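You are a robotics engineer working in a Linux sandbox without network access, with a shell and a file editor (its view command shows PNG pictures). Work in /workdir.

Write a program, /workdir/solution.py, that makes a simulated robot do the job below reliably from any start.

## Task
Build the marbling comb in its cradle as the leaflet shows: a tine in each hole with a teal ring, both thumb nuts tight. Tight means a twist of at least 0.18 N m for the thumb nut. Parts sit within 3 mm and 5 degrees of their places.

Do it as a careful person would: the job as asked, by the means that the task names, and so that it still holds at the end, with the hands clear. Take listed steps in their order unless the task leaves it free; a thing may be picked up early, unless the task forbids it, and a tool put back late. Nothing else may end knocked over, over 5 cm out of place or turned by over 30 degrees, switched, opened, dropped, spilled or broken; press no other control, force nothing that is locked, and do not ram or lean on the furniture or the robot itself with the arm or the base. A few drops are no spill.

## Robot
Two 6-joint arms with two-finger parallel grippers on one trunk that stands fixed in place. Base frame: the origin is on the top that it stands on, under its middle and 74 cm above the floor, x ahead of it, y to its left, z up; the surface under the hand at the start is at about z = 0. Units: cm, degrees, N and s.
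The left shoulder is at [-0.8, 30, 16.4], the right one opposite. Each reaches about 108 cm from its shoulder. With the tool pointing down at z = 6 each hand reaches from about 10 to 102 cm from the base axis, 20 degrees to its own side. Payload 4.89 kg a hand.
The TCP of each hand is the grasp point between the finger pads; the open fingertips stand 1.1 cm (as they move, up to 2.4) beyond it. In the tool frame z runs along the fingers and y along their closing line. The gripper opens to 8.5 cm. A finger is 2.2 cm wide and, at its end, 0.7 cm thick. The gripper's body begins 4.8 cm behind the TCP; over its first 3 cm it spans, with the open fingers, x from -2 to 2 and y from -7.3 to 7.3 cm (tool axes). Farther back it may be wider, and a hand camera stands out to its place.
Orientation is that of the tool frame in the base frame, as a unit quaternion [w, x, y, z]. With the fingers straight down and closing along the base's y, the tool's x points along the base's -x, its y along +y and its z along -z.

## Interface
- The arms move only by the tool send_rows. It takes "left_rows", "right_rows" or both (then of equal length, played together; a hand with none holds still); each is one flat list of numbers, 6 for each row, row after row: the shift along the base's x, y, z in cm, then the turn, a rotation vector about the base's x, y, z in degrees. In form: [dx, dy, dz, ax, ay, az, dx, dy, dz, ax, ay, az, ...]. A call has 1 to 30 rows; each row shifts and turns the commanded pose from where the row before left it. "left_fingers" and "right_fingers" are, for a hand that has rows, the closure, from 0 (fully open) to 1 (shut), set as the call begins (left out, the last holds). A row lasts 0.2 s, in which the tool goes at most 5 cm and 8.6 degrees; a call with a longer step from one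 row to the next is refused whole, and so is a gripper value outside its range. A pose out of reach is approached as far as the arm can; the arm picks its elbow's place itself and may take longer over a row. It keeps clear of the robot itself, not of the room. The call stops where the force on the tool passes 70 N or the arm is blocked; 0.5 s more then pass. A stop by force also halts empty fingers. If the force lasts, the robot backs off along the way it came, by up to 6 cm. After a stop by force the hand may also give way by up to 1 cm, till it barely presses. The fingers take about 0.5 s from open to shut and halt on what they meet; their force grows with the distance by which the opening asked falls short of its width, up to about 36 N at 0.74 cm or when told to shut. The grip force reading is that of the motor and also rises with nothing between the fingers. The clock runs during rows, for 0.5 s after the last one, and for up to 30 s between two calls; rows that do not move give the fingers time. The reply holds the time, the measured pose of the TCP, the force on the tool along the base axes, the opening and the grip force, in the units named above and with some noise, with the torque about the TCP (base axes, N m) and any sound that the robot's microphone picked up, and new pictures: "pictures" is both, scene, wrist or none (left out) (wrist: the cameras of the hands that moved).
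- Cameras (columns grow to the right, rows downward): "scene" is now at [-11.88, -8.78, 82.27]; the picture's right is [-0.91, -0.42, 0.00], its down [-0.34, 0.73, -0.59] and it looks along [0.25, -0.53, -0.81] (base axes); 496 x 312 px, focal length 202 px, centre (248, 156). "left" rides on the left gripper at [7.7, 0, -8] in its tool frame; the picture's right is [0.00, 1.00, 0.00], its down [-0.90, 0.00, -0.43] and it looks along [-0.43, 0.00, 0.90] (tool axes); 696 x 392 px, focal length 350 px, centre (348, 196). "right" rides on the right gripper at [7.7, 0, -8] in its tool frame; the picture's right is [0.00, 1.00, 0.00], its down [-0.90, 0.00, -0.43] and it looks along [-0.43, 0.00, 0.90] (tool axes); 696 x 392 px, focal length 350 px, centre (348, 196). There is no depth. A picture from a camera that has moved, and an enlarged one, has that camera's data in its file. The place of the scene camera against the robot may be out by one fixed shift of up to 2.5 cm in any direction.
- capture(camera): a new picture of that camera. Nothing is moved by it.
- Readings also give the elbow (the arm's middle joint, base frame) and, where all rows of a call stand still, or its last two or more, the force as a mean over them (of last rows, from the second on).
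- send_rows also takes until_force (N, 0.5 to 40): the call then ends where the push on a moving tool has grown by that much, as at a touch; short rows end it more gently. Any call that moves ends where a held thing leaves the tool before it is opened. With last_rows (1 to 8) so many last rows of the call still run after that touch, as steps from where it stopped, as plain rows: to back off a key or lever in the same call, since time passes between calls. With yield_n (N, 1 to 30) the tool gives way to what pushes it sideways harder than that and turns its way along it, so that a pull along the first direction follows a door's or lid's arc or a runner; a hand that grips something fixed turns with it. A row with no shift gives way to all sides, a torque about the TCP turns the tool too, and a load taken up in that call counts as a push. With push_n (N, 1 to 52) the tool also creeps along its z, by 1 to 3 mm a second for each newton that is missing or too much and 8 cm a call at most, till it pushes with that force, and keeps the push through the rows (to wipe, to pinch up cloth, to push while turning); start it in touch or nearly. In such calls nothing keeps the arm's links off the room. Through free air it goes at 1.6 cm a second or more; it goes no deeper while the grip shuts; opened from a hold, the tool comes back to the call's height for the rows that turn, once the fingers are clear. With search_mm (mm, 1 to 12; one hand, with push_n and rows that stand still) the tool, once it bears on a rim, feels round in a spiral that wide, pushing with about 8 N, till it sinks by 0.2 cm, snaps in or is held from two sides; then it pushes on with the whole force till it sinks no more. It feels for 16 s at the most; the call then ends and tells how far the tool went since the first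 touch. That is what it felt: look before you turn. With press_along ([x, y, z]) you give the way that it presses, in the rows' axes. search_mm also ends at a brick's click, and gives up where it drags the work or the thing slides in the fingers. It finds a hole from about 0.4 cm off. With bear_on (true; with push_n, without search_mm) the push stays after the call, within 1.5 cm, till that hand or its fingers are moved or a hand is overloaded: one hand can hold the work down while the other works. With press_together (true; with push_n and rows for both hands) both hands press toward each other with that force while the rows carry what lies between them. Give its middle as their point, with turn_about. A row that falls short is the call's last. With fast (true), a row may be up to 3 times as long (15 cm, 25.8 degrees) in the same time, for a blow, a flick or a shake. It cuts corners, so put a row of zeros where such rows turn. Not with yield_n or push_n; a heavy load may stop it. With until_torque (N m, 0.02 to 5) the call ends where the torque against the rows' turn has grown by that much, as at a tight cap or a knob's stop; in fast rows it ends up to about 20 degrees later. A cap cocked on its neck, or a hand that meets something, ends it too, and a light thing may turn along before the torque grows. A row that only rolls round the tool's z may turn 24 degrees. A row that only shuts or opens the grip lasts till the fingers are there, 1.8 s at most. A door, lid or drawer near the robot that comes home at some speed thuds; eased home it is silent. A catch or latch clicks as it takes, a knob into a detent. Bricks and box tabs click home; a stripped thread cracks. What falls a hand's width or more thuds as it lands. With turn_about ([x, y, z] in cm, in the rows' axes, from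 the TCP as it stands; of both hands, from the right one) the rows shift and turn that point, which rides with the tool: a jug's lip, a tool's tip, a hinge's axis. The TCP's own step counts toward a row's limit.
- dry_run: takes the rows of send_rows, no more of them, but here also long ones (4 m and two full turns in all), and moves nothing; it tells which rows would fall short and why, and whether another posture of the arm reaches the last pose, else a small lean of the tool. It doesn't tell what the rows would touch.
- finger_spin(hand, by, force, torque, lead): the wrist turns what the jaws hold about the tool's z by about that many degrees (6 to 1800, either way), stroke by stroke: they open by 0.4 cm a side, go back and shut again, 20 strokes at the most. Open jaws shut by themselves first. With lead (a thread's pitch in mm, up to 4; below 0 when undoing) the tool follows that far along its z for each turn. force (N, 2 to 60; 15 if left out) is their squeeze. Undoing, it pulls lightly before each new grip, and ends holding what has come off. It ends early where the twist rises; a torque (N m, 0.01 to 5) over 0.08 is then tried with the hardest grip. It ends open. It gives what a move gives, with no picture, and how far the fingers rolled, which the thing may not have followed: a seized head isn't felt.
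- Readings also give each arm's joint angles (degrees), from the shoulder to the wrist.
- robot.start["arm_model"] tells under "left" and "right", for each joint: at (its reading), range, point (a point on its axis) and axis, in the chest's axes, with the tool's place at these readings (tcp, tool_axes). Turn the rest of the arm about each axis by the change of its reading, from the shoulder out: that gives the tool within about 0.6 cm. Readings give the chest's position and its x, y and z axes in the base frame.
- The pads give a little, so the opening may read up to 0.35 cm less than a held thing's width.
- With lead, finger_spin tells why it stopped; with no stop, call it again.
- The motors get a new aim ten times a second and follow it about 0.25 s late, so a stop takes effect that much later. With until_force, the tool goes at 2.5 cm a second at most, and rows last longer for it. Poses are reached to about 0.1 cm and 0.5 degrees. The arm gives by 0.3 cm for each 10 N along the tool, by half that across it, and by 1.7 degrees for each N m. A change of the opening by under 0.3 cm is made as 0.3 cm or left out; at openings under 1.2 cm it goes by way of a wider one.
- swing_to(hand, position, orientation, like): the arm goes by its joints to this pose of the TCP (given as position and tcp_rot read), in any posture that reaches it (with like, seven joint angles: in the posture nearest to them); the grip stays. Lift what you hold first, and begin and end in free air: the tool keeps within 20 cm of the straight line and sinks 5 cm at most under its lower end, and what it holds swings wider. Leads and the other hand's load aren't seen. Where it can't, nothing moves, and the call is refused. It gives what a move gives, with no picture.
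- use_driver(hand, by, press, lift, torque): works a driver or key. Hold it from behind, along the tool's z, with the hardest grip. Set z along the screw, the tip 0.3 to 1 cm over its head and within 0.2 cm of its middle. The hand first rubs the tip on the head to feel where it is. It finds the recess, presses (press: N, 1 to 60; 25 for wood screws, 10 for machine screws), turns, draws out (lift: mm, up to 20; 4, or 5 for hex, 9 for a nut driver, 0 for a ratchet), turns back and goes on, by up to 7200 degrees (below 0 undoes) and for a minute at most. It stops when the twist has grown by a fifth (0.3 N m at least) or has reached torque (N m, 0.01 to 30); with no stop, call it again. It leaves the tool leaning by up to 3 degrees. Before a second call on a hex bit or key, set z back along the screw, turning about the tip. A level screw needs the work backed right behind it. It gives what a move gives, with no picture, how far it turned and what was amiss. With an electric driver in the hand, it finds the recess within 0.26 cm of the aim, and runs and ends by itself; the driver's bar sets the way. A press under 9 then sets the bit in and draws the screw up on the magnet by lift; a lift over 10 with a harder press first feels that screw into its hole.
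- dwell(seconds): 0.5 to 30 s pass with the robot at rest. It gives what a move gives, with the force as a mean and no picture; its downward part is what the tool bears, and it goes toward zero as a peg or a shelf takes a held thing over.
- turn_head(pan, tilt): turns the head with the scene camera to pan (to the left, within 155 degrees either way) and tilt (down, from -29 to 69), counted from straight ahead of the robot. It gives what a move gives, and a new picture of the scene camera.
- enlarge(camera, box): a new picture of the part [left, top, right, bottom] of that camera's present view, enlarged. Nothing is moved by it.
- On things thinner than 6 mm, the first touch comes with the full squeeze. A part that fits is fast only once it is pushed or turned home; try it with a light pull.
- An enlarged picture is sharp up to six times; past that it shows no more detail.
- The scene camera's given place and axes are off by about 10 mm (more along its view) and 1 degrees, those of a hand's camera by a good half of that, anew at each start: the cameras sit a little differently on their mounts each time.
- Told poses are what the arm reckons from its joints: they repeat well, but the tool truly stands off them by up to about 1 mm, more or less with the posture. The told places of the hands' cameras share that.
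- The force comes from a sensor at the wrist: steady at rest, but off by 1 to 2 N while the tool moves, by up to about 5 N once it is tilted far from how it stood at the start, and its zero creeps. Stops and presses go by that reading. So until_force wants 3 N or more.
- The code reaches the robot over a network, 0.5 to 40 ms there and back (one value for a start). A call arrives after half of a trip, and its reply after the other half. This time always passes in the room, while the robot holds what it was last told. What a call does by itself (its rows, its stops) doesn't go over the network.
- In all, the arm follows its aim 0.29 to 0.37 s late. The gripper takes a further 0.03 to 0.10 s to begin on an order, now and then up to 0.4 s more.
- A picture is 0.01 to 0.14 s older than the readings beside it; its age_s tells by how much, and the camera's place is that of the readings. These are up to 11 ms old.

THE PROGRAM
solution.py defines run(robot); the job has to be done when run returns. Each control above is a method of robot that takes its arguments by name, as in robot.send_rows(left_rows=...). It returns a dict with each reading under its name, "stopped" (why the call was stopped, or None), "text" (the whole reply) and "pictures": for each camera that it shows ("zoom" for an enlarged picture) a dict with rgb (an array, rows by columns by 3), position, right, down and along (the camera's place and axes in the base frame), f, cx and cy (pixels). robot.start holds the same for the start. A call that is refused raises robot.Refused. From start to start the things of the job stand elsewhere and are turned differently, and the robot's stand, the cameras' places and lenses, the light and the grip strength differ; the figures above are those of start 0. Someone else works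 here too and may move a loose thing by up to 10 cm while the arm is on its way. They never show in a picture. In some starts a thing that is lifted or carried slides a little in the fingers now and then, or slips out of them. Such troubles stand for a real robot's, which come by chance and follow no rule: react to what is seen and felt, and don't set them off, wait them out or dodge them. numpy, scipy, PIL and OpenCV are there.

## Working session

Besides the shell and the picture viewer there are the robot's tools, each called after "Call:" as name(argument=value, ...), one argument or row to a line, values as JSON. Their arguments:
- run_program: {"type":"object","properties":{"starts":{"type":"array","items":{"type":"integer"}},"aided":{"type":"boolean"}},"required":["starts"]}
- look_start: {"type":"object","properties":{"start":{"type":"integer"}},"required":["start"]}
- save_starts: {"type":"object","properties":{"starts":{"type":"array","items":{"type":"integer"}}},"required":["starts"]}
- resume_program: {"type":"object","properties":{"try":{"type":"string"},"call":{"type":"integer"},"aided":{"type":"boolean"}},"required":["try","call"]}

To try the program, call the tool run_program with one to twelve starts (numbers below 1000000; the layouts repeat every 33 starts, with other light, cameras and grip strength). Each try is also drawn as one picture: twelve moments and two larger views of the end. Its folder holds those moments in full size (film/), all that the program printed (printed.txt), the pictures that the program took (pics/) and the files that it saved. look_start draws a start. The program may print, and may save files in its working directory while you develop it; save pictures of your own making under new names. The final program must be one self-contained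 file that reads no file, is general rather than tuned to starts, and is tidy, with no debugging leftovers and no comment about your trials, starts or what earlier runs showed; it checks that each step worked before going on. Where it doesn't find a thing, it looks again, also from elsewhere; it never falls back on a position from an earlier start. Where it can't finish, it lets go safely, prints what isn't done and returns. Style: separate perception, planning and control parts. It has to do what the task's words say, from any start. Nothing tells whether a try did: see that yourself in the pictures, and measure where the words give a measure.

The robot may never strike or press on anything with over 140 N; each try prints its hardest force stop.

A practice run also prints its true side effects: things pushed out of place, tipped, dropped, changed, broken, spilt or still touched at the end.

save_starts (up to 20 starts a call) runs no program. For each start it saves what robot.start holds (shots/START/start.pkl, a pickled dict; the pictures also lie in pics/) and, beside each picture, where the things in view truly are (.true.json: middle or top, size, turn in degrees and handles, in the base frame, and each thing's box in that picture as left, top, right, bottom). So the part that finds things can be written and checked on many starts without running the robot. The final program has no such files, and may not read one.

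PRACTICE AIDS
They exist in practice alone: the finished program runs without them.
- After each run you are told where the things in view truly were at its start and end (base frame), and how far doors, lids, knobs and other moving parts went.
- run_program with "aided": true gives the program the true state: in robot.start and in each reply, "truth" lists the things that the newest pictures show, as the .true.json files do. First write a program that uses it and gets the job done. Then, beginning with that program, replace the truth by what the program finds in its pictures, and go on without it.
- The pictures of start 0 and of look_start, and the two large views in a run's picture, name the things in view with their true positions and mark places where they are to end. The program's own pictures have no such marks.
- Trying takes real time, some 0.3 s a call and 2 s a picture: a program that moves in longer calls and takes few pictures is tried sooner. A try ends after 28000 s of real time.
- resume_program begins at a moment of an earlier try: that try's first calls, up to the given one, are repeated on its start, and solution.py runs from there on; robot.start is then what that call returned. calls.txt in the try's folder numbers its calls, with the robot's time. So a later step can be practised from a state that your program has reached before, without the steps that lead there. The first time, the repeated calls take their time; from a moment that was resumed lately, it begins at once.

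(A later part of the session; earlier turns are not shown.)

```bash
cd /workdir/dev && cat parts/10_geometry.py parts/20_robot.py parts/30_parts.py
```

```text
"""Builds the marbling comb in its cradle: spine, tines, handle bar, thumb nuts.

Sections: geometry, robot model, parts, perception, planning, control, job.
Units are cm, degrees, N and N m.  A pose is a 4 x 4 matrix in the base frame;
most functions also take whole arrays of poses.
"""

from contextlib import contextmanager
from dataclasses import dataclass, field
from functools import cache

import cv2
import numpy as np
from scipy.ndimage import gaussian_filter1d, map_coordinates
from scipy.optimize import linear_sum_assignment
from scipy.sparse.csgraph import dijkstra
from scipy.spatial import ConvexHull
from scipy.spatial.transform import Rotation


class Failure(Exception):
    """A step did not work out."""


class Moved(Failure):
    """A thing is no longer where it was seen."""


class Dropped(Failure):
    """The held part has left the fingers."""


# =============================================================================
# Geometry
# =============================================================================

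UP = np.array([0.0, 0.0, 1.0])


def vec(x, y, z):
    return np.stack(np.broadcast_arrays(x, y, z), -1).astype(float)


def dot(a, b):
    return np.einsum("...i,...i->...", a, b)


def norm(a):
    return np.sqrt(dot(a, a))


def unit(a):
    return a / (norm(a)[..., None] + 1e-12)


def frame(axes, origin):
    shape = np.broadcast_shapes(np.shape(axes)[:-2], np.shape(origin)[:-1])
    pose = np.zeros(shape + (4, 4))
    pose[..., :3, :3], pose[..., :3, 3], pose[..., 3, 3] = axes, origin, 1.0
    return pose


def shift(x=0.0, y=0.0, z=0.0):
    return frame(np.eye(3), vec(x, y, z))


def twist(step):
    """The pose for a shift and a rotation vector, six numbers in all."""
    step = np.asarray(step, float)
    turns = Rotation.from_rotvec(step[..., 3:].reshape(-1, 3), degrees=True)
    return frame(turns.as_matrix().reshape(step.shape[:-1] + (3, 3)), step[..., :3])


def turn(x=0.0, y=0.0, z=0.0):
    rotation = vec(x, y, z)
    return twist(np.concatenate([0 * rotation, rotation], -1))


def flat(x, y, yaw=0.0, z=0.0):
    """An upright pose."""
    return shift(x, y, z) @ turn(z=yaw)


def inverse(pose):
    return np.linalg.inv(pose)


def origin(pose):
    return pose[..., :3, 3]


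def yaw_of(pose):
    return np.degrees(np.arctan2(pose[..., 1, 0], pose[..., 0, 0]))


def tilt_of(pose):
    return np.degrees(np.arccos(np.clip(pose[..., 2, 2], -1, 1)))


def carry(pose, points):
    """Points (n x 3) given in a frame, as seen from outside it."""
    return np.asarray(points, float) @ np.swapaxes(pose[..., :3, :3], -1, -2) + pose[..., None, :3, 3]


def step_between(start, end):
    """Shift and rotation vector, in base axes, that lead from one pose to another."""
    axes = end[..., :3, :3] @ np.swapaxes(start[..., :3, :3], -1, -2)
    rotation = Rotation.from_matrix(axes.reshape(-1, 3, 3)).as_rotvec(degrees=True)
    return np.concatenate([origin(end) - origin(start), rotation.reshape(axes.shape[:-1])], -1)


def between(start, end, fractions):
    """Poses on the straight way from start to end."""
    steps = np.asarray(fractions)[:, None] * step_between(start, end)
    return frame(twist(steps)[:, :3, :3] @ start[:3, :3], origin(start) + steps[:, :3])


def grid(*axes):
    """Every combination of the given values, one flat array for each axis."""
    return [a.ravel() for a in np.meshgrid(*axes, indexing="ij")]


def segment_distance(a, b, c, d):
    """Distance between the segments a-b and c-d."""
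    u, v, w = b - a, d - c, a - c
    uu, uv, vv, uw, vw = dot(u, u) + 1e-9, dot(u, v), dot(v, v) + 1e-9, dot(u, w), dot(v, w)
    s = np.clip((uv * vw - vv * uw) / (uu * vv - uv * uv + 1e-9), 0, 1)
    t = np.clip((uv * s + vw) / vv, 0, 1)
    s = np.clip((uv * t - uw) / uu, 0, 1)
    return norm(w + s[..., None] * u - t[..., None] * v)


@dataclass
class Capsules:
    """Rounded rods from a to b (... x k x 3) with k radii."""

    a: np.ndarray
    b: np.ndarray
    radius: np.ndarray

    @classmethod
    def of(cls, rods):
        ends = np.broadcast_arrays(*[np.asarray(end, float) for rod in rods for end in rod[:2]])
        return cls(np.stack(ends[0::2], -2), np.stack(ends[1::2], -2), np.array([rod[2] for rod in rods], float))

    def rods(self):
        return [(self.a[..., k, :], self.b[..., k, :], r) for k, r in enumerate(self.radius)]

    def __add__(self, other):
        return Capsules.of(self.rods() + other.rods())

    def __getitem__(self, index):
        return Capsules(self.a[..., index, :], self.b[..., index, :], self.radius[index])

    def moved(self, pose):
        return Capsules(carry(pose, self.a), carry(pose, self.b), self.radius)

    def gaps(self, other):
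        """For each of these rods, the gap to the nearest of the other ones."""
        distance = segment_distance(self.a[..., :, None, :], self.b[..., :, None, :],
                                    other.a[..., None, :, :], other.b[..., None, :, :])
        return (distance - other.radius).min(-1) - self.radius

    def spheres(self):
        """Centres and radii of balls strung closely along the rods."""
        centres, radii = [], []
        for a, b, radius in self.rods():
            count = int(np.ceil(np.nanmax(norm(b - a), initial=0.0) / max(radius, 0.6))) + 1
            centres.append(a[..., None, :] + np.linspace(0, 1, count)[:, None] * (b - a)[..., None, :])
            radii += [radius] * count
        return np.concatenate(centres, -2), np.array(radii)


@dataclass
class Box:
    """A block with its middle at pose and the given half sizes."""

    pose: np.ndarray
    half: np.ndarray

    @classmethod
    def standing(cls, length, width, bottom, top, x=0.0, y=0.0):
        return cls(shift(x, y, (bottom + top) / 2), np.array([length, width, top - bottom]) / 2)

    def moved(self, pose):
        return Box(pose @ self.pose, self.half)

    def local(self, points):
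        return (points - origin(self.pose)) @ self.pose[:3, :3]

    def distance(self, points):
        over = np.abs(self.local(points)) - self.half
        return norm(np.maximum(over, 0)) + np.minimum(over.max(-1), 0)

    def blocks(self, eye, points):
        """Whether the block lies between the eye and each point."""
        start = self.local(eye)
        way = self.local(points) - start + 1e-9
        near, far = (-self.half - start) / way, (self.half - start) / way
        enter, leave = np.minimum(near, far).max(-1), np.maximum(near, far).min(-1)
        return (enter < leave) & (leave > 0) & (enter < 1)


# =============================================================================
# Robot model
# =============================================================================

SIDES = ("left", "right")
OTHER = {"left": "right", "right": "left"}
FULL_OPENING = 8.5
CAMERA = frame(np.array([[0, -0.902, -0.431], [1, 0, 0], [0, -0.431, 0.902]]), [7.7, 0, -8])
HEAD_COLUMN = Capsules.of([((0, 0, 0), (0, 0, 4.7), 4.5), ((-7, 0, 9), (4, 0, 9), 1.5),
                           ((0, 0, 10), (-14, 0, 70), 1.0), ((-4, 0, 10), (-14.5, 0, 70), 1.5),
                           ((-13, 0, 76), (-13, 0, 84), 10.0)])
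KEEP_OUT = 1.0  # the robot's own control holds its links this far apart, or up to 1.2 more


def finger_reach(opening):
    """How far the fingertips stand beyond the TCP."""
    return float(np.interp(opening, [0, 1.3, 2.5, 4.25, 6.5, 8.5], [2.42, 2.45, 2.39, 2.24, 1.8, 1.12]))


def finger_boxes(opening):
    """The fingers and the links behind them, in the tool frame."""
    tip, side = finger_reach(opening), opening / 2
    return [box for s in (-1, 1) for box in (
        Box.standing(2.2, 0.75, tip - 4.0, tip, y=s * (side + 0.375)),
        Box.standing(2.2, 1.6, tip - 6.0, tip - 1.8, y=s * (side + 0.8)),
        Box.standing(3.9, 5.6, -9.0, tip - 5.0, y=s * (side / 2 + 3.2)))]


def hand_shape(opening):
    """The hand at its true size, in the tool frame: the four fingertip rods first."""
    tip, side = finger_reach(opening), opening / 2
    span = 4.6 + 0.12 * opening
    rods = [((x, s * (side + 0.37), tip - 0.37), (x, s * (side + 0.37), tip - 2.4), 0.42)
            for s in (-1, 1) for x in (-0.73, 0.73)]
    for s in (-1, 1):
        rods += [((0, s * (side + 0.7), tip - 2.8), (0, s * (side + 1.4), tip - 5.2), 1.2),
                 ((0, s * (side + 1.4), tip - 5.8), (0, s * span, -6.5), 1.9)]
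    rods += [((0, -span, -7.5), (0, span, -7.5), 2.0), ((0, 0, -9.5), (0, 0, -14), 4.3),
             ((7.9, -1, -10), (7.9, 1, -10), 2.6)]
    return Capsules.of(rods)


def hand_keep_out(opening):
    """The hand as the robot's own control keeps it clear of the robot."""
    span, side, tip = 4.1 + 0.24 * opening, opening / 2, finger_reach(opening) - 1.6
    return Capsules.of([((0, 0, -14), (0, 0, -9.9), 4.3), ((0, -span, -6.2), (0, span, -6.2), 1.2),
                        ((0, side + 1, -4), (0, side, tip), 0.7), ((0, -side - 1, -4), (0, -side, tip), 0.7),
                        ((7.9, 0, -10.5), (7.9, 0, -10.5), 1.2)])


class Arm:
    """Kinematics and shape of one arm, elbow up and wrist over the hand.

    The left arm mirrors the right one, so both are reckoned as a right arm.
    """

    SHOULDER = np.array([6.0, -42.0, 16.4])
    UPPER, FORE, OFFSET, LINK, HAND = 42.5, 39.2, 13.4, 10.0, 24.2
    LOWEST = np.array([-170.0, -95, 2, -66, -170, -175])
    HIGHEST = np.array([170.0, 112, 164, 273, 170, 175])
    # Links: foot, column, shoulder, its bulge, upper arm, elbow, forearm and three at the wrist.
    SOLID = np.array([9.5, 6.3, 7.3, 7.8, 5.0, 6.9, 3.8, 5.4, 3.9, 4.3])  # radii at which they bump into things
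    VISIBLE = np.array([7.6, 6.0, 6.0, 5.0, 5.0, 6.0, 4.0, 4.2, 4.2, 4.2])
    ROOT, MOVING, WRIST, SHOULDERS, OUTER = slice(0, 5), slice(2, None), slice(7, None), slice(2, 4), slice(4, None)

    def __init__(self, side):
        self.mirror = np.array([1.0, 1.0 if side == "right" else -1.0, 1.0])
        self.foot = self.SHOULDER * self.mirror * [1, 1, 0]

    @staticmethod
    def _axes(heading, pitch):
        """Directions aside from the arm's plane, and forward and down in it."""
        ahead, aside = vec(np.cos(heading), np.sin(heading), 0), vec(-np.sin(heading), np.cos(heading), 0)
        cos, sin = np.cos(pitch)[..., None], np.sin(pitch)[..., None]
        return aside, cos * ahead - sin * UP, -sin * ahead - cos * UP

    def _chain(self, joints):
        q = np.radians(np.moveaxis(np.asarray(joints, float), -1, 0))
        elbow = self.SHOULDER - self.UPPER * self._axes(q[0], q[1])[2]
        wrist = elbow - self.FORE * self._axes(q[0], q[1] + q[2])[2]
        aside, forward, down = self._axes(q[0], q[1] + q[2] - q[3])
        cos5, sin5, cos6, sin6 = (f(a)[..., None] for a in q[4:] for f in (np.cos, np.sin))
        z = sin5 * down + cos5 * aside
        x = sin6 * (sin5 * aside - cos5 * down) - cos6 * forward
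        return elbow, wrist, aside, forward, x, z

    def pose(self, joints):
        _, wrist, aside, forward, x, z = self._chain(joints)
        place = wrist + self.OFFSET * aside + self.LINK * forward + self.HAND * z
        x, z = x * self.mirror, z * self.mirror
        return frame(np.stack([x, np.cross(z, x), z], -1), place * self.mirror)

    def joints(self, pose):
        """The joint angles for a pose of the TCP; not-a-number where it is out of reach."""
        x, z = pose[..., :3, 0] * self.mirror, pose[..., :3, 2] * self.mirror
        reach = origin(pose) * self.mirror - self.HAND * z - self.SHOULDER
        with np.errstate(invalid="ignore", divide="ignore"):
            heading = np.arctan2(reach[..., 1], reach[..., 0]) - np.arcsin(self.OFFSET / norm(reach[..., :2]))
            heading = (heading + np.pi) % (2 * np.pi) - np.pi
            aside, ahead, _ = self._axes(heading, np.zeros_like(heading))
            pitch = np.arctan2(-dot(z, ahead), -z[..., 2])
            _, forward, down = self._axes(heading, pitch)
            q5 = np.arccos(np.clip(dot(z, aside), -1, 1))
            q6 = np.arctan2(dot(x, aside) * np.sin(q5) - dot(x, down) * np.cos(q5), -dot(x, forward))
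            wrist = reach - self.LINK * forward
            out, up = dot(wrist, ahead), wrist[..., 2]
            q3 = np.arccos((out ** 2 + up ** 2 - self.UPPER ** 2 - self.FORE ** 2) / (2 * self.UPPER * self.FORE))
            q2 = np.arctan2(out, up) - np.arctan2(self.FORE * np.sin(q3), self.UPPER + self.FORE * np.cos(q3))
        return np.degrees(np.stack([heading, q2, q3, q2 + q3 - pitch, q5, q6], -1))

    def links(self, joints, radii=SOLID):
        elbow, wrist, aside, forward, _, z = self._chain(joints)
        shoulder, turning = self.SHOULDER, wrist + self.OFFSET * aside
        hand, root, along = turning + self.LINK * forward, shoulder + 13.8 * aside, unit(elbow - shoulder)
        ends = [(shoulder - 16.4 * UP, shoulder - 12.6 * UP), (shoulder - 16 * UP, shoulder + 1.5 * UP),
                (shoulder + 3.8 * aside, shoulder + 15.8 * aside), (root - along, root + 3 * along),
                (root, elbow + 13.8 * aside),
                (elbow + 2.7 * aside, elbow + 16 * aside), (elbow + 0.7 * aside, wrist + 0.7 * aside),
                (wrist - 1.3 * aside, wrist + 12.7 * aside), (turning - forward, hand + forward),
                (hand - 1.8 * z, hand + 8.2 * z)]
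        return Capsules.of([(a * self.mirror, b * self.mirror, r) for (a, b), r in zip(ends, radii)])

    def slack(self, joints):
        """About how many cm the arm stands from its joint stops and singular postures."""
        _, wrist, _, forward, _, _ = self._chain(joints)
        out = dot(wrist + self.LINK * forward - self.SHOULDER, self._axes(np.radians(joints[..., 0]), np.zeros(()))[1])
        stops = np.minimum(joints - self.LOWEST, self.HIGHEST - joints).min(-1)
        return np.min([(stops - 1.5) / 1.5, (joints[..., 2] - 14) / 5, (60 - np.abs(joints[..., 4] - 90)) / 4,
                       (out - 7) / 2], 0)


ARMS = {side: Arm(side) for side in SIDES}


def tool_axes(yaw, lean):
    """Fingers down, the camera facing along yaw; then leant so that the fingers point that way."""
    return turn(z=yaw) @ turn(y=180 - np.asarray(lean, float))


# =============================================================================
# Parts
# =============================================================================

SEAT_HEIGHT, GUIDE_HEIGHT = 4.8, 1.0  # the cradle bears the spine at this height, between guides
SPINE_TOP, BAR_TOP = 1.4, 1.2
STUD_X, STUD_TOP = 10.4, 4.8
SHANK, HEAD, TINE_TOP = 4.8, 5.3, 5.8
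LYING_TILT = 6.5  # of a tine that lies on its tip and its head
HOLDER_FLOOR, HOLDER_TOP = 0.4, 2.8
NUT_TOP = 1.4
NUT_CATCH = 0.6  # how far a nut slips over its stud before the thread begins
BAR_SEAT = SPINE_TOP + TINE_TOP - SHANK  # the bar lies on the tines' heads
NUT_DOWN = BAR_SEAT + BAR_TOP
PITCH = 0.1
HOLES = [(x, y) for x in np.arange(-7.5, 8, 3) for y in (-0.9, 0.9)]
HOLDER_HOLES = [(x, 0.0) for x in (-4.0, 0.0, 4.0)]
STUDS = (-STUD_X, STUD_X)


def oblong(length, width, z, x=0.0, y=0.0):
    return vec(x + length / 2 * np.array([1, 1, -1, -1]), y + width / 2 * np.array([1, -1, -1, 1]), z)


def circle(radius, z, x=0.0, y=0.0, count=24):
    angles = np.arange(count) * 2 * np.pi / count
    return vec(x + radius * np.cos(angles), y + radius * np.sin(angles), z)


def dots(xs, ys, z):
    return vec(*grid(xs, ys), z)


def rim(length, width, z, spacing):
    """Points round an oblong."""
    xs, ys = (np.linspace(-size / 2, size / 2, int(size / spacing) + 2) for size in (length, width))
    return np.concatenate([dots(xs[1:-1], ys[[0, -1]], z), dots(xs[[0, -1]], ys, z)])


class Solid:
    """A convex piece or a flat mark whose outline is looked for in pictures.

    The cue names what sets it off from what lies around it; a telling outline has to show.
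    """

    def __init__(self, cue, *layers, telling=True):
        self.cue, self.corners, self.telling = cue, np.concatenate(layers), telling


@dataclass
class Marks:
    """Points of a thing at rest that have a paint (weight over 0), or beside it that have not (below 0)."""

    paint: str
    points: np.ndarray
    weight: float


@dataclass
class Hold:
    """How a part is handled."""

    width: float  # between the pads
    opening: float
    lowest: float  # height of the fingertips on the part
    offsets: tuple  # from its middle, along it
    touch: float  # a push that tells that it has met something
    rods: Capsules  # its shape while carried


@dataclass(eq=False)
class Kind:
    name: str
    size: float  # half its length
    period: float  # it looks the same after a turn by this much; 0 if it is round
    solids: list
    boxes: list
    marks: list = field(default_factory=list)
    hold: Hold = None
    rest: np.ndarray = field(default_factory=shift)  # its pose as it lies on the table
    chance: float = 0.72  # a picture may bear out so much of its outlines by chance

    def headings(self, step):
        """The ways that it can be turned as it lies on the table."""
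        return np.arange(0, 360 if tilt_of(self.rest) > 1 else self.period or step, step)


def plank_rods(z):
    return [((-11.4, y, z), (11.4, y, z), z + 0.1) for y in (-1.35, 0, 1.35)]


PLANK_DOTS = [0, -3, 3, -6, 6, -9, 9, -11.3, 11.3], [0, -1.2, 1.2]

SPINE = Kind(
    "spine", 12.0, 180,
    solids=[Solid("warm", oblong(24, 4, 0), oblong(24, 4, SPINE_TOP))]
    + [Solid("dark", circle(0.22, SPINE_TOP, x, y), telling=False) for x, y in HOLES]
    + [Solid("cool", circle(0.74, SPINE_TOP, x, y), telling=False) for x, y in HOLES]
    + [Solid("cool", circle(0.3, SPINE_TOP, x), circle(0.3, STUD_TOP - 0.15, x), circle(0.18, STUD_TOP, x),
             telling=False) for x in STUDS],
    boxes=[Box.standing(24, 4, 0, SPINE_TOP)] + [Box.standing(0.6, 0.6, SPINE_TOP, STUD_TOP, x) for x in STUDS],
    marks=[Marks("wood", dots(*PLANK_DOTS, SPINE_TOP), 1.0), Marks("wood", rim(26.4, 6.4, 0.7, 3), -1.0),
           Marks("teal", vec(*np.transpose(HOLES), SPINE_TOP), 1.0)],
    hold=Hold(4.0, 5.6, 0.25, (0, -2.5, 2.5), 12.0, Capsules.of(
        plank_rods(SPINE_TOP / 2) + [((x, 0, SPINE_TOP), (x, 0, STUD_TOP - 0.3), 0.4) for x in STUDS])))

BAR = Kind(
    "handle bar", 12.0, 180,
    solids=[Solid("warm", oblong(24, 4, 0), oblong(24, 4, BAR_TOP)),
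            Solid("any", oblong(10.8, 2.2, BAR_TOP), oblong(10.8, 2.2, 3.3), oblong(10.2, 1.6, 3.6), telling=False)]
    + [Solid("dark", circle(0.36, BAR_TOP, x), telling=False) for x in STUDS],
    boxes=[Box.standing(24, 4, 0, BAR_TOP), Box.standing(10.8, 2.2, BAR_TOP, 3.6)],
    marks=[Marks("walnut", dots(*PLANK_DOTS, BAR_TOP), 1.0), Marks("walnut", rim(26.4, 6.4, 0.6, 3), -1.0)],
    hold=Hold(2.2, 4.2, BAR_TOP + 0.4, (0, -2.0, 2.0), 8.0, Capsules.of(
        plank_rods(BAR_TOP / 2) + [((-4.4, 0, 2.5), (4.4, 0, 2.5), 1.2)])))

NUT = Kind(
    "thumb nut", 1.3, 0,
    solids=[Solid("warm", circle(1.21, 0.35), circle(1.3, 0.45), circle(1.3, NUT_TOP - 0.1), circle(1.21, NUT_TOP)),
            Solid("dark", circle(0.34, NUT_TOP))],
    boxes=[Box.standing(2.5, 2.5, 0, NUT_TOP)],
    marks=[Marks("brass", circle(0.8, 1.0, count=8), 1.0), Marks("brass", circle(2.4, 0.7, count=10), -1.0)],
    hold=Hold(2.6, 3.8, 0.25, (0,), 6.0, Capsules.of([((0, 0, 0.7), (0, 0, 0.7), 1.4)])))

TINE = Kind(
    "tine", 2.9, 0,
    solids=[Solid("any", circle(0.6, SHANK), circle(0.6, TINE_TOP - 0.1), circle(0.5, TINE_TOP)),
            Solid("any", circle(0.08, 0), circle(0.2, 0.5), circle(0.2, SHANK)),
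            Solid("any", circle(0.51, TINE_TOP), telling=False)],
    boxes=[Box.standing(1.15, 1.15, SHANK, TINE_TOP), Box.standing(0.4, 0.4, 0, SHANK)],
    marks=[Marks("metal", dots([-0.25, 0.25], [-0.3, 0.3], 1.0), 0.5), Marks("metal", dots(np.arange(1, 5, 0.5), [0], 0.4), 0.5),
           Marks("metal", dots([1.5, 2.5, 3.5, 4.5], [-0.9, 0.9], 0.3), -0.6),
           Marks("metal", np.concatenate([dots([-0.3, 0.3], [-1.3, 1.3], 0.6), dots([-1.3, 6.0], [0], 0.4)]), -0.4)],
    hold=Hold(1.2, 2.4, SHANK - 0.1, (0,), 4.0, Capsules.of([((0, 0, 0.3), (0, 0, HEAD), 0.4)])),
    rest=shift(z=0.655) @ turn(y=LYING_TILT - 90) @ turn(z=180) @ shift(z=-HEAD))

HOLDER = Kind(
    "tine holder", 5.8, 180,
    solids=[Solid("warm", oblong(11.6, 5.4, 0), oblong(11.6, 5.4, HOLDER_TOP))],
    boxes=[Box.standing(11.6, 5.4, 0, HOLDER_TOP)],
    marks=[Marks("wood", dots([-2, 2, -5, 5], [0, -1.9, 1.9], HOLDER_TOP), 1.0),
           Marks("wood", rim(14.6, 8.4, 1.4, 2.5), -1.0)])

GUIDES = [guide for s in (-1, 1) for guide in (
    (0.8, 5.8, s * 12.45, 0), (2.8, 0.8, s * 10.6, -2.45), (2.8, 0.8, s * 10.6, 2.45))]
CRADLE = Kind(
    "cradle", 14.5, 180,
    solids=[Solid("dark", oblong(28.95, 8, 0), oblong(28.95, 8, 0.95))]
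    + [Solid("cool", oblong(length, width, SEAT_HEIGHT, x, y), oblong(length, width, SEAT_HEIGHT + 0.55, x, y),
             oblong(length - 0.5, width - 0.5, SEAT_HEIGHT + GUIDE_HEIGHT, x, y)) for length, width, x, y in GUIDES]
    + [Solid("light", circle(0.36, 1.0, x, y), telling=False) for x in (-13.72, 13.72) for y in (-3, 3)],
    boxes=[Box.standing(29, 8, 0, 1.0)] + [Box.standing(3.6, 5.8, 1.0, SEAT_HEIGHT, x) for x in (-11.05, 11.05)]
    + [Box.standing(length, width, SEAT_HEIGHT, SEAT_HEIGHT + GUIDE_HEIGHT, x, y) for length, width, x, y in GUIDES],
    marks=[Marks("slate", dots([0, -4, 4, -8, 8, -13, 13], [0, -3, 3], 1.0), 1.0),
           Marks("slate", rim(32, 11, 0.4, 4), -1.0),
           Marks("blue", np.concatenate([dots([-12.45, 12.45], [-2, 0, 2], 5.4),
                                         dots([-11.2, -10, 10, 11.2], [-2.45, 2.45], 5.4)]), 1.0)])


def on_board(*points):
    """Points of the leaflet's page, from the middle of its foot."""
    return carry(BOARD, vec(*np.transpose(points), 0))


BOARD = shift(y=-9.9) @ turn(x=60)
LEAFLET = Kind(
    "leaflet", 21.0, 360,
    solids=[Solid("paper", on_board((-21, 0.7), (21, 0.7), (21, 30.7), (-21, 30.7)), telling=False),
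            Solid("dark", on_board((5.8, 5.1), (19.6, 5.1), (19.6, 8.9), (5.8, 8.9))),
            Solid("dark", on_board((-9.4, 7), (2.8, 4), (4.3, 6.3), (3, 8.9), (-0.1, 10.2), (-4.8, 11.1), (-8, 10.6))),
            Solid("dark", on_board((-19.6, 20.6), (-11.5, 18.7), (-10.6, 20.3), (-11.4, 21.4), (-19, 22.8)),
                  telling=False)],
    boxes=[Box.standing(42, 30.7, -4, 0, y=15.35).moved(BOARD), Box.standing(42, 10.6, 0, 15, y=4.4)],
    marks=[Marks("ink", on_board((10, 7), (15, 7), (6.8, 7), (18.6, 7), (12.5, 5.9), (12.5, 8.1), (-7.5, 7.4), (-4, 6.7),
                                 (1.5, 5.4), (-2.5, 9.5), (-18.3, 21.2), (-15, 20.4), (-12, 20)), 1.0),
           Marks("ink", on_board((8, 3), (13, 3), (18, 3), (8, 11), (13, 11), (18, 11), (-7, 4), (-2, 3), (2, 12),
                                 (-5, 13), (-11, 8), (-17, 17), (-12, 16.5), (-14, 24), (3, 16), (12, 16)), -1.0)],
    chance=0.6)


@dataclass(eq=False)
class Thing:
    """Something on the table; it moves along with the thing that it sits in."""

    kind: Kind
    local: np.ndarray
    base: "Thing" = None

    @property
    def pose(self):
        return self.local if self.base is None else self.base.pose @ self.local

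    def put(self, pose):
        self.local = pose if self.base is None else inverse(self.base.pose) @ pose

    def boxes(self):
        return [box.moved(self.pose) for box in self.kind.boxes]

    def middle(self):
        return origin(self.pose @ self.kind.boxes[0].pose)


@dataclass
class Seat:
    """A place for a part: in a base or, without one, on the table."""

    base: Thing
    local: np.ndarray
    depth: float = 0.0  # how far the part sinks into it
    falls: tuple = (0.0,)  # the last of that way, which it may go by itself where the fingers have no room

    @property
    def pose(self):
        return self.local if self.base is None else self.base.pose @ self.local


def holder_seats(holder):
    return [Seat(holder, shift(x, y, HOLDER_FLOOR), HOLDER_TOP - HOLDER_FLOOR, (0.15, 0.45))
            for x, y in HOLDER_HOLES]


def spine_seat(cradle):
    return Seat(cradle, shift(z=SEAT_HEIGHT), GUIDE_HEIGHT)


def tine_seats(spine, holes):
    return [Seat(spine, shift(x, y, SPINE_TOP - SHANK), SHANK, (0.45, 0.95, 1.35)) for x, y in holes]


def bar_seat(spine):
    return Seat(spine, shift(z=BAR_SEAT), STUD_TOP - BAR_SEAT)


def nut_seats(spine):
    return [Seat(spine, shift(x, 0, STUD_TOP - NUT_CATCH), NUT_CATCH) for x in STUDS]


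class World:
    """What is known to stand on the table."""

    def __init__(self):
        self.things = []
        self.bare = np.zeros((0, 3))  # points, 1 cm apart, at which nothing unknown stands

    def all(self, kind):
        return [thing for thing in self.things if thing.kind is kind]

    def boxes(self, but=()):
        return [box for thing in self.things if thing not in but for box in thing.boxes()]

    @contextmanager
    def supposing(self, without=(), added=()):
        things = self.things
        self.things = [thing for thing in things if thing not in without] + list(added)
        try:
            yield
        finally:
            self.things = things

    def supposing_built(self, parts):
        """The world with these parts in the place of those of their kinds."""
        return self.supposing([thing for part in parts for thing in self.all(part.kind)], parts)

    def occupant(self, seat):
        return next((thing for thing in self.things if thing.base is seat.base
                     and norm(origin(thing.local) - origin(seat.local)) < 1.0), None)
```

```bash
cd /workdir/dev && cat parts/40_perception.py parts/45_stock.py parts/46_checks.py
```

```text
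# =============================================================================
# Perception
# =============================================================================

# Paints as log(red / green) and log(blue / green) against the grey of the table, and their spreads.
PAINTS = {"wood": (0.24, -0.46, 0.14, 0.2), "walnut": (0.38, -0.22, 0.16, 0.14), "brass": (0.22, -1.0, 0.24, 0.34),
          "teal": (-0.8, -0.03, 0.4, 0.2), "blue": (-0.55, 0.36, 0.28, 0.18), "grey": (0.0, 0.0, 0.13, 0.17),
          "steel": (0.0, 0.0, 0.2, 0.25)}
LEAST_STEP = {"warm": 0.16, "cool": 0.16, "dark": 0.16, "light": 0.14, "paper": 0.08, "any": 0.08}
SIGHT = 90.0  # things are looked for up to this far from the camera
ON_TABLE = np.array([3.0, 3.0, 1e-3, 1e-3, 1e-3, 30.0])  # how far a fit may move a thing, for each freedom
UNCALIBRATED = np.array([3.0, 3.0, 0.7, 1.0, 1.0, 30.0])
ANY_WAY = np.array([1.0, 1.0, 1.0, 5.0, 5.0, 5.0])
NEARLY_KNOWN = np.array([0.2, 0.2, 0.15, 0.4, 0.4, 0.5])
AS_GRIPPED = np.array([0.12, 0.1, 0.015, 1.2, 1.2, 0.6])
SLID = np.array([0.5, 0.1, 0.3, 1.2, 6.0, 0.6])
PADS = (0, 0, 1.7)  # where the pads bear on a part, in the tool frame
MOUNT_ERROR = np.array([0.5, 0.5, 0.5, 0.6, 0.6, 0.6])
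WANTED = {LEAFLET: 1, CRADLE: 1, SPINE: 1, HOLDER: 2, BAR: 1, NUT: 2}
LEAST_WORTH = 0.09


class View:
    """One picture, with the place of its camera and the pieces of the robot that stand before it."""

    def __init__(self, side, picture, mount, fingers, links, whole=None):
        axes = Rotation.from_matrix(np.stack([picture[key] for key in ("right", "down", "along")], 1))
        self.told = frame(axes.as_matrix(), np.array(picture["position"], float))
        self.focal, self.centre = picture["f"], np.array([picture["cx"], picture["cy"]]) - 0.5
        self.side, self.mount, self.fingers, self.links = side, mount, fingers, links
        self.colours = cv2.GaussianBlur(picture["rgb"].astype(np.float32), (0, 0), 0.7)
        logs = np.log(self.colours + 10)
        self.size = np.array(logs.shape[1::-1])
        light, tint = logs.mean(-1), logs[..., ::2] - logs[..., 1:2]
        if whole is None:
            grey = (norm(tint) < 0.2) & (light > np.quantile(light, 0.3))
            self.table = (np.median(light[grey]), np.median(tint[grey], 0)) if grey.any() else (light.mean(), 0)
        else:
            self.table = whole.table
        self.light, self.tint = light - self.table[0], tint - self.table[1]

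    @property
    def pose(self):
        return self.told @ twist(self.mount)

    def project(self, points, mount=None):
        camera = self.pose if mount is None else self.told @ twist(mount)
        local = (points - origin(camera)) @ camera[:3, :3]
        return local[..., :2] / np.maximum(local[..., 2:], 0.1) * self.focal + self.centre

    def ground(self, pixels, z):
        """The points at height z that these pixels look at."""
        rays = vec(*np.moveaxis((pixels - self.centre) / self.focal, -1, 0), 1) @ self.pose[:3, :3].T
        return origin(self.pose) + rays * ((z - self.pose[2, 3]) / np.minimum(rays[..., 2], -1e-3))[..., None]

    def scale(self, points):
        """Pixels for each cm at these points."""
        return self.focal / np.maximum((points - origin(self.pose)) @ self.pose[:3, 2], 1)

    def sees(self, points, boxes=()):
        eye, pixels = origin(self.pose), self.project(points)
        seen = ((pixels > 3) & (pixels < self.size - 4)).all(-1)
        seen[seen] = ~hidden(eye, points[seen], self.fingers + list(boxes), self.links)
        return seen

    def sample(self, image, pixels):
        flat_pixels = pixels.reshape(-1, 2)
        x, y = (np.clip(flat_pixels[:, k], 0, self.size[k] - 1) for k in (0, 1))
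        return map_coordinates(image, [y, x], order=1).reshape(pixels.shape[:-1])

    def paint(self, name):
        """For each pixel, how like that paint it is, from 0 to 1."""
        if name == "slate":
            return self.paint("grey") * np.clip((-0.25 - self.light) / 0.25, 0, 1)
        if name == "metal":
            shades = np.clip(128 + 80 * self.light, 0, 255).astype(np.uint8)
            around = cv2.medianBlur(shades, int(1.8 * self.focal / self.pose[2, 3]) * 2 + 1)
            return self.paint("steel") * np.clip(np.abs(shades - around.astype(float)) / 16, 0, 1)
        if name == "ink":
            return np.clip((-0.25 - self.light) / 0.3, 0, 1)
        red, blue, red_spread, blue_spread = PAINTS[name]
        off = ((self.tint[..., 0] - red) / red_spread) ** 2 + ((self.tint[..., 1] - blue) / blue_spread) ** 2
        return np.exp(-0.25 * off ** 2)

    def cue(self, name):
        """Pictures in which a solid with that cue is higher than its surroundings."""
        warmth = self.tint[..., 0] - self.tint[..., 1]
        return {"warm": [warmth], "cool": [-warmth], "dark": [-self.light], "light": [self.light],
                "paper": [self.light + warmth], "any": [self.light, 0.7 * warmth]}[name]


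def hidden(eye, points, boxes, links):
    """Whether a box or a link of the robot lies between the eye and each point."""
    near = points + 0.2 * unit(eye - points)
    behind = (segment_distance(eye[..., None, :], near[..., None, :], links.a, links.b) < links.radius).any(-1)
    for box in boxes:
        behind |= box.blocks(eye, near)
    return behind


@dataclass
class Trace:
    """Points on the outlines of a thing, and where a picture shows an edge for them."""

    view: View
    points: np.ndarray
    normals: np.ndarray
    pixels: np.ndarray
    found: np.ndarray
    telling: np.ndarray
    in_view: float

    def misfit(self, pose, mount=None):
        return dot(self.view.project(carry(pose, self.points), mount) - self.pixels, self.normals)

    def shown(self, pose):
        """The share of the telling outlines in view that the picture bears out; ends count as much as sides."""
        allowed = np.maximum(1.3, 0.06 * self.view.scale(carry(pose, self.points)))
        agrees = self.found & (np.abs(self.misfit(pose)) < allowed)
        lengthwise = unit(np.diff(self.view.project(carry(pose, [(0, 0, 0), (1, 0, 0)])), axis=0))
        ends = np.abs(dot(self.normals, lengthwise)) > 0.7
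        groups = [agrees[self.telling & these] for these in (ends, ~ends)]
        weights = [min(len(group), 8) for group in groups]
        return sum(group.mean() * w for group, w in zip(groups, weights) if w) / max(sum(weights), 1)


def outline(view, solid, pose):
    """Points along a solid's outline, in its own frame, with the outward direction in the picture."""
    pixels = view.project(carry(pose, solid.corners))
    hull = cv2.convexHull(pixels.astype(np.float32), returnPoints=False).ravel()
    ends = np.roll(hull, -1)
    sides = pixels[ends] - pixels[hull]
    way = np.concatenate([[0], np.cumsum(norm(sides))])
    count = int(np.clip(way[-1] / 5, 8, 160))
    along = (np.arange(count) + 0.5) / count * way[-1]
    side = np.clip(np.searchsorted(way, along) - 1, 0, len(hull) - 1)
    part = ((along - way[side]) / (norm(sides)[side] + 1e-9))[:, None]
    points = solid.corners[hull[side]] * (1 - part) + solid.corners[ends[side]] * part
    normals = unit(sides[side][:, ::-1] * [1, -1])
    return points, normals * np.sign(dot(normals, pixels[hull[side]] - pixels[hull].mean(0)))[:, None]


def find_edges(view, cue, pixels, normals, reach):
    """For each pixel the clearest edge of that cue along its normal, within reach pixels."""
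    offsets = np.arange(-np.ceil(reach) - 4, np.ceil(reach) + 4.1, 0.5)
    lines = pixels[:, None] + offsets[:, None] * normals[:, None]
    lines = lines + np.array([-1.5, 0, 1.5])[:, None, None, None] * (normals[:, ::-1] * [1, -1])[:, None]

    def falls(images):
        return np.stack([-8 * gaussian_filter1d(view.sample(image, lines).mean(0), 1.6, order=1, mode="nearest")
                         for image in images], -1)

    def best_peak(curves, around, width):
        near = (offsets[1:-1] - around) / width
        peaks = (curves[:, 1:-1] >= curves[:, :-2]) & (curves[:, 1:-1] > curves[:, 2:]) & (np.abs(near) <= 1)
        liking = peaks * np.clip(curves[:, 1:-1], 0, None) * np.exp(-near ** 2)
        best = liking.argmax(1) + 1
        before, at, after = (curves[np.arange(len(best)), best + k] for k in (-1, 0, 1))
        exact = offsets[best] + 0.25 * (before - after) / np.minimum(before - 2 * at + after, -1e-6)
        return exact, at * (liking.max(1) > 0)

    steps = falls(view.cue(cue))
    rough, step = best_peak(norm(steps) if cue == "any" else steps[..., 0], 0, reach)
    exact, contrast = best_peak(norm(falls(np.moveaxis(view.colours, -1, 0))), rough[:, None], 2.5)
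    found = step > LEAST_STEP[cue]
    return pixels + (found * np.where(contrast > 0, exact, rough))[:, None] * normals, found


def trace(view, kind, pose, error, boxes=(), solids=None):
    """Looks for a thing's outlines within error cm of where the pose puts them."""
    solids = [solid for solid in solids or kind.solids
              if solid.telling or np.ptp(solid.corners, axis=0).max() > 1.6 * error]
    outlines = [outline(view, solid, pose) for solid in solids]
    points, normals = (np.concatenate(column) for column in zip(*outlines))
    owner = np.repeat(np.arange(len(solids)), [len(line[0]) for line in outlines])
    cues, telling = (np.array([getattr(solid, key) for solid in solids])[owner] for key in ("cue", "telling"))
    places = carry(pose, points)
    own = [Box(pose @ box.pose, box.half * (1 if kind.period else [0.85, 0.85, 1]) - 0.1) for box in kind.boxes]
    seen = view.sees(places, own + list(boxes))
    reach = max(2.5, error * np.median(view.scale(places)))
    pixels, found = view.project(places), np.zeros(len(points), bool)
    for cue in set(cues[seen]):
        these = seen & (cues == cue)
        pixels[these], found[these] = find_edges(view, cue, pixels[these], normals[these], reach)
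    in_view = seen[telling].mean() if telling.any() else seen.mean()
    return Trace(view, points[seen], normals[seen], pixels[seen], found[seen], telling[seen], in_view)


@dataclass
class Fit:
    kind: Kind
    pose: np.ndarray
    shown: float  # share of the outlines in view that the pictures bear out
    in_view: float
    traces: list

    @property
    def worth(self):
        """How much this fit speaks for the thing being there."""
        return (self.shown - self.kind.chance) * self.in_view ** 2 if self.in_view > 0.4 else 0.0


def fit(views, kind, guess, error, freedom=ON_TABLE, boxes=(), pivot=None, solids=None):
    """Moves a thing's pose till its outlines lie on the pictures' edges.

    The freedoms are those of the pivot, a frame in the thing's own; if none is given, of the table under it.
    """
    pivot = inverse(kind.rest) if pivot is None else pivot
    if not kind.period and abs((guess @ pivot)[:3, 2] @ guess[:3, 2]) > 0.99:
        freedom = freedom * [1, 1, 1, 1, 1, 1e-3]

    def posed(x):
        return guess @ pivot @ twist(x * freedom) @ inverse(pivot)

    x = np.zeros(6)
    for reach in np.geomspace(error, min(error, 0.12), 5):
        traces = [trace(view, kind, posed(x), reach, boxes, solids) for view in views]
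        noise = [max(0.5, 0.25 * reach * view.scale(origin(guess))) for view in views]

        def misfits(x):
            pose = posed(x)
            return np.concatenate([t.misfit(pose)[t.found] / n for t, n in zip(traces, noise)])

        x = robust_solve(misfits, x)[0]
    pose = posed(x)
    traces = [trace(view, kind, pose, min(error, 0.12), boxes, solids) for view in views]
    weights = [t.telling.sum() + 1e-6 for t in traces]
    shown = np.average([t.shown(pose) for t in traces], weights=weights)
    return Fit(kind, pose, shown, max(t.in_view for t in traces), traces)


def robust_solve(misfits, x):
    """Least squares that discounts outliers; each unknown is expected within 1 of 0. Also gives the covariance."""
    for _ in range(4):
        now = misfits(x)
        slopes = np.stack([(misfits(x + 1e-4 * axis) - now) / 1e-4 for axis in np.eye(len(x))], 1)
        weighted = slopes.T / (1 + (now / 2) ** 2) ** 2 / 4
        spread = np.linalg.inv(weighted @ slopes + np.eye(len(x)))
        x = x - spread @ (weighted @ now + x)
    return x, spread


def propose(view, kind, boxes, z=0.0, count=4):
    """Rough poses at which the picture has a thing's paints."""
    step, anchor = 0.3 if kind is TINE else min(1.0, kind.size / 3), kind.marks[0].points[0]
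    columns, rows = (np.arange(2, size, 4) for size in view.size)
    pixels = np.stack(grid(columns, rows), -1).astype(float)
    places = view.ground(pixels, z + anchor[2])
    clear = view.sees(places, boxes) & (norm(places - origin(view.pose)) < SIGHT)
    clear_image = cv2.resize(clear.reshape(len(columns), -1).T.astype(np.uint8), tuple(view.size.tolist()),
                             interpolation=cv2.INTER_NEAREST)
    blur = 0.25 * step * view.focal / view.pose[2, 3]
    paints = {marks.paint: cv2.GaussianBlur(view.paint(marks.paint), (0, 0), blur) for marks in kind.marks}
    seeds = places[clear & (view.sample(paints[kind.marks[0].paint], pixels) > 0.3)]
    seeds = vec(*(np.unique(np.round(seeds[:, :2] / step), axis=0) * step).T, z + anchor[2])
    yaws = kind.headings(np.clip(70 / kind.size, 5, 10))
    scores = np.zeros((len(yaws), len(seeds)))
    for marks in kind.marks:
        image = np.where(clear_image > 0, paints[marks.paint], np.nan)
        image[[0, -1]] = image[:, [0, -1]] = np.nan
        least = 0.75 * len(marks.points) if marks.weight > 0 else 1
        for row, yaw in zip(scores, yaws):
            at = view.project(seeds[:, None] + carry(turn(z=yaw), marks.points - anchor))
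            at = np.clip(at + 0.5, 0, view.size - 1).astype(int)
            values = image[at[..., 1], at[..., 0]]
            row += marks.weight * np.nansum(values, 1) / np.maximum(np.isfinite(values).sum(1), least)
    poses = []
    while len(poses) < count and scores.max(initial=0) > 0.4:
        yaw, seed = np.unravel_index(scores.argmax(), scores.shape)
        poses.append(shift(*seeds[seed]) @ turn(z=yaws[yaw]) @ shift(*-anchor) @ kind.rest)
        scores[:, norm(seeds - seeds[seed]) < np.clip(kind.size / 2, 2.5, 6)] = 0
    return poses


def spot(view, kind, freedom=ON_TABLE, boxes=()):
    """Fits of the things of that kind that a picture shows standing on the table."""
    fits = [fit([view], kind, guess, np.clip(kind.size / 5, 0.6, 1.2 + kind.size / 30), freedom, boxes)
            for guess in propose(view, kind, boxes)]
    return sorted([f for f in fits if f.worth > 0], key=lambda f: -f.worth)


def same_place(kind, one, other, distance):
    turned = (yaw_of(one) - yaw_of(other) + kind.period / 2) % kind.period - kind.period / 2 if kind.period else 0
    axis = [(0, 0, 0), origin(kind.boxes[0].pose)]
    return norm(carry(one, axis) - carry(other, axis)).max() < distance and abs(turned) < 4 * distance


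def in_conflict(kind, sighting, things):
    """Whether a sighting lies in or behind one of the things."""
    middle = origin(sighting.pose @ kind.boxes[0].pose)
    eye = origin(sighting.traces[0].view.pose)
    return any(box.distance(middle) < 0.3 or (thing.kind is LEAFLET and box.blocks(eye, middle))
               for thing in things for box in thing.boxes())


class Stock:
    """Gathers what a number of pictures show into one list of things, and finds the cameras' mounts from them."""

    def __init__(self):
        self.views, self.sightings, self.evidence = [], {kind: [] for kind in WANTED}, {}

    def add(self, view):
        self.views.append(view)
        for kind, sightings in self.sightings.items():
            sightings += spot(view, kind, UNCALIBRATED)

    def things(self):
        """For each kind as many things as are wanted, the best attested ones."""
        self.evidence = {}
        for kind, count in WANTED.items():
            for _ in range(count):
                free = [f for f in self.sightings[kind] if not in_conflict(kind, f, self.evidence)]
                groups = [[f] + [g for g in free if g is not f and same_place(kind, f.pose, g.pose, 2.8)]
                          for f in sorted(free, key=lambda f: -f.worth)]
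                best = max(groups, key=lambda group: sum(f.worth for f in group), default=[])
                if sum(f.worth for f in best) > LEAST_WORTH:
                    pose = best[0].pose
                    self.evidence[Thing(kind, flat(*origin(pose)[:2], yaw_of(pose) * (kind.period > 0)))] = best
        return list(self.evidence)

    def leads(self):
        """Points of things that are still wanted and that some picture hints at."""
        lacking = [kind for kind, count in WANTED.items() if sum(t.kind is kind for t in self.evidence) < count]
        hints = [(f.worth, carry(f.pose, kind.marks[0].points)) for kind in lacking for f in self.sightings[kind]
                 if not in_conflict(kind, f, self.evidence)]
        return [points for _, points in sorted(hints, key=lambda hint: -hint[0])]

    def bare_table(self):
        """Points among the job's things, 1 cm apart, at which the pictures show nothing else."""
        boxes = [thing.boxes()[0] for thing in self.evidence if thing.kind is not LEAFLET]
        corners = np.concatenate([carry(box.pose, oblong(*2 * box.half[:2], 0))[:, :2] for box in boxes])
        cells = dots(*(np.arange(np.floor(axis.min()) - 3, axis.max() + 4) for axis in corners.T), 0)
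        sides = ConvexHull(corners).equations
        cells = cells[(cells[:, :2] @ sides[:, :2].T + sides[:, 2]).max(1) < 3]
        bare = np.min([box.distance(cells) for box in boxes], 0) < 1.5
        for view in self.views:
            table = view.paint("grey") * (np.abs(view.light) < 0.35)
            bare |= view.sees(cells) & (view.sample(table, view.project(cells)) > 0.5)
        return cells[bare]

    def calibrate(self, mounts):
        """Adjusts the mounts and the things till all sightings agree; gives each hand's remaining doubt in cm."""
        things = [thing for thing in self.evidence if thing.kind is not LEAFLET]
        starts = [thing.pose for thing in things]
        seen = [(k, f.traces[0], SIDES.index(f.traces[0].view.side), turn(z=180 * np.round(
            (yaw_of(f.pose) - yaw_of(thing.pose)) / 180) if thing.kind.period else yaw_of(f.pose)))
                for k, thing in enumerate(things) for f in self.evidence[thing]]

        def unpack(x):
            moves = x[12:].reshape(-1, 3) * ON_TABLE[[0, 1, 5]] * [[1, 1, t.kind.period > 0] for t in things]
            return x[:12].reshape(2, 6) * MOUNT_ERROR, starts @ flat(*moves.T)

        x = np.zeros(12 + 3 * len(things))
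        for noise in (8.0, 2.5, 0.7):
            def misfits(x):
                offsets, poses = unpack(x)
                return np.concatenate([t.misfit(poses[k] @ turned, offsets[side])[t.found] / noise
                                       for k, t, side, turned in seen])

            x, spread = robust_solve(misfits, x)
        offsets, poses = unpack(x)
        for side, offset in zip(SIDES, offsets):
            mounts[side][:] = offset
        for thing, pose in zip(things, poses):
            thing.put(pose)
        return dict(zip(SIDES, norm((np.sqrt(np.diag(spread))[:12].reshape(2, 6) * MOUNT_ERROR)[:, :3])))


def ringed_holes(view, spine):
    """The holes that have a teal ring, or None if the picture does not tell for every hole."""
    rings = np.array([carry(spine.pose, circle(0.52, SPINE_TOP, x, y, 12)) for x, y in HOLES])
    seen = view.sees(rings)
    teal = (view.sample(view.paint("teal"), view.project(rings)) * seen).sum(1) / np.maximum(seen.sum(1), 1)
    if (seen.mean(1) < 0.5).any() or (np.abs(teal - 0.3) < 0.1).any():
        return None
    return [hole for hole, share in zip(HOLES, teal) if share > 0.3]


def shows_tine(view, pose, boxes):
    """Whether a tine's bare metal head shows where that pose puts it; None if the place is out of sight."""
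    inside = np.concatenate([circle(0.3, z, count=8) for z in (SHANK + 0.3, TINE_TOP)])
    if view.sees(carry(pose, inside), boxes).mean() < 0.7:
        return None
    head = fit([view], TINE, pose, 0.25, np.array([0.12, 0.12, 0.1, 0.5, 0.5, 1e-3]), boxes, shift(), TINE.solids[:1])
    pixels = view.project(carry(head.pose, inside))
    grey, light = view.sample(view.paint("grey"), pixels).mean(), view.sample(view.light, pixels).mean()
    print("   tine?", round(head.shown, 2), round(grey, 2), round(light, 2))
    return grey > 0.6 and head.shown + min(abs(light), 0.3) > 0.6


def fit_held(view, kind, tool, held):
    """Where a held part sits in the fingers: about as before, or else slid and swivelled between the pads."""
    across = unit(held[1, :3] * [1, 1, 0])
    pivot = frame(np.stack([np.cross(across, UP), across, UP], 1), carry(inverse(held), [PADS])[0])

    def attempt(slide, error, freedom):
        return fit([view], kind, tool @ held @ pivot @ slide @ inverse(pivot), error, freedom, pivot=pivot)

    snug = attempt(np.eye(4), 0.25, AS_GRIPPED)
    change = step_between(tool @ held @ pivot, snug.pose @ pivot)
    if not kind.period and snug.shown > 0.8 and norm(change[:3]) < 0.25 and norm(change[3:]) < 3:
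        return snug
    best = attempt(np.eye(4), 0.8 if kind.period else 0.3, SLID)
    if best.shown < 0.8:
        x, z, swivel = grid((-0.6, 0, 0.6), (-0.4, 0.2), (-16, -6, 6, 16))
        fits = [best] + [attempt(slide, 0.4, SLID) for slide in shift(x, 0, z) @ turn(y=swivel)]
        best = max(fits, key=lambda f: (f.shown + 0.08 * (f is fits[0])) * min(f.in_view, fits[0].in_view))
    return best
```

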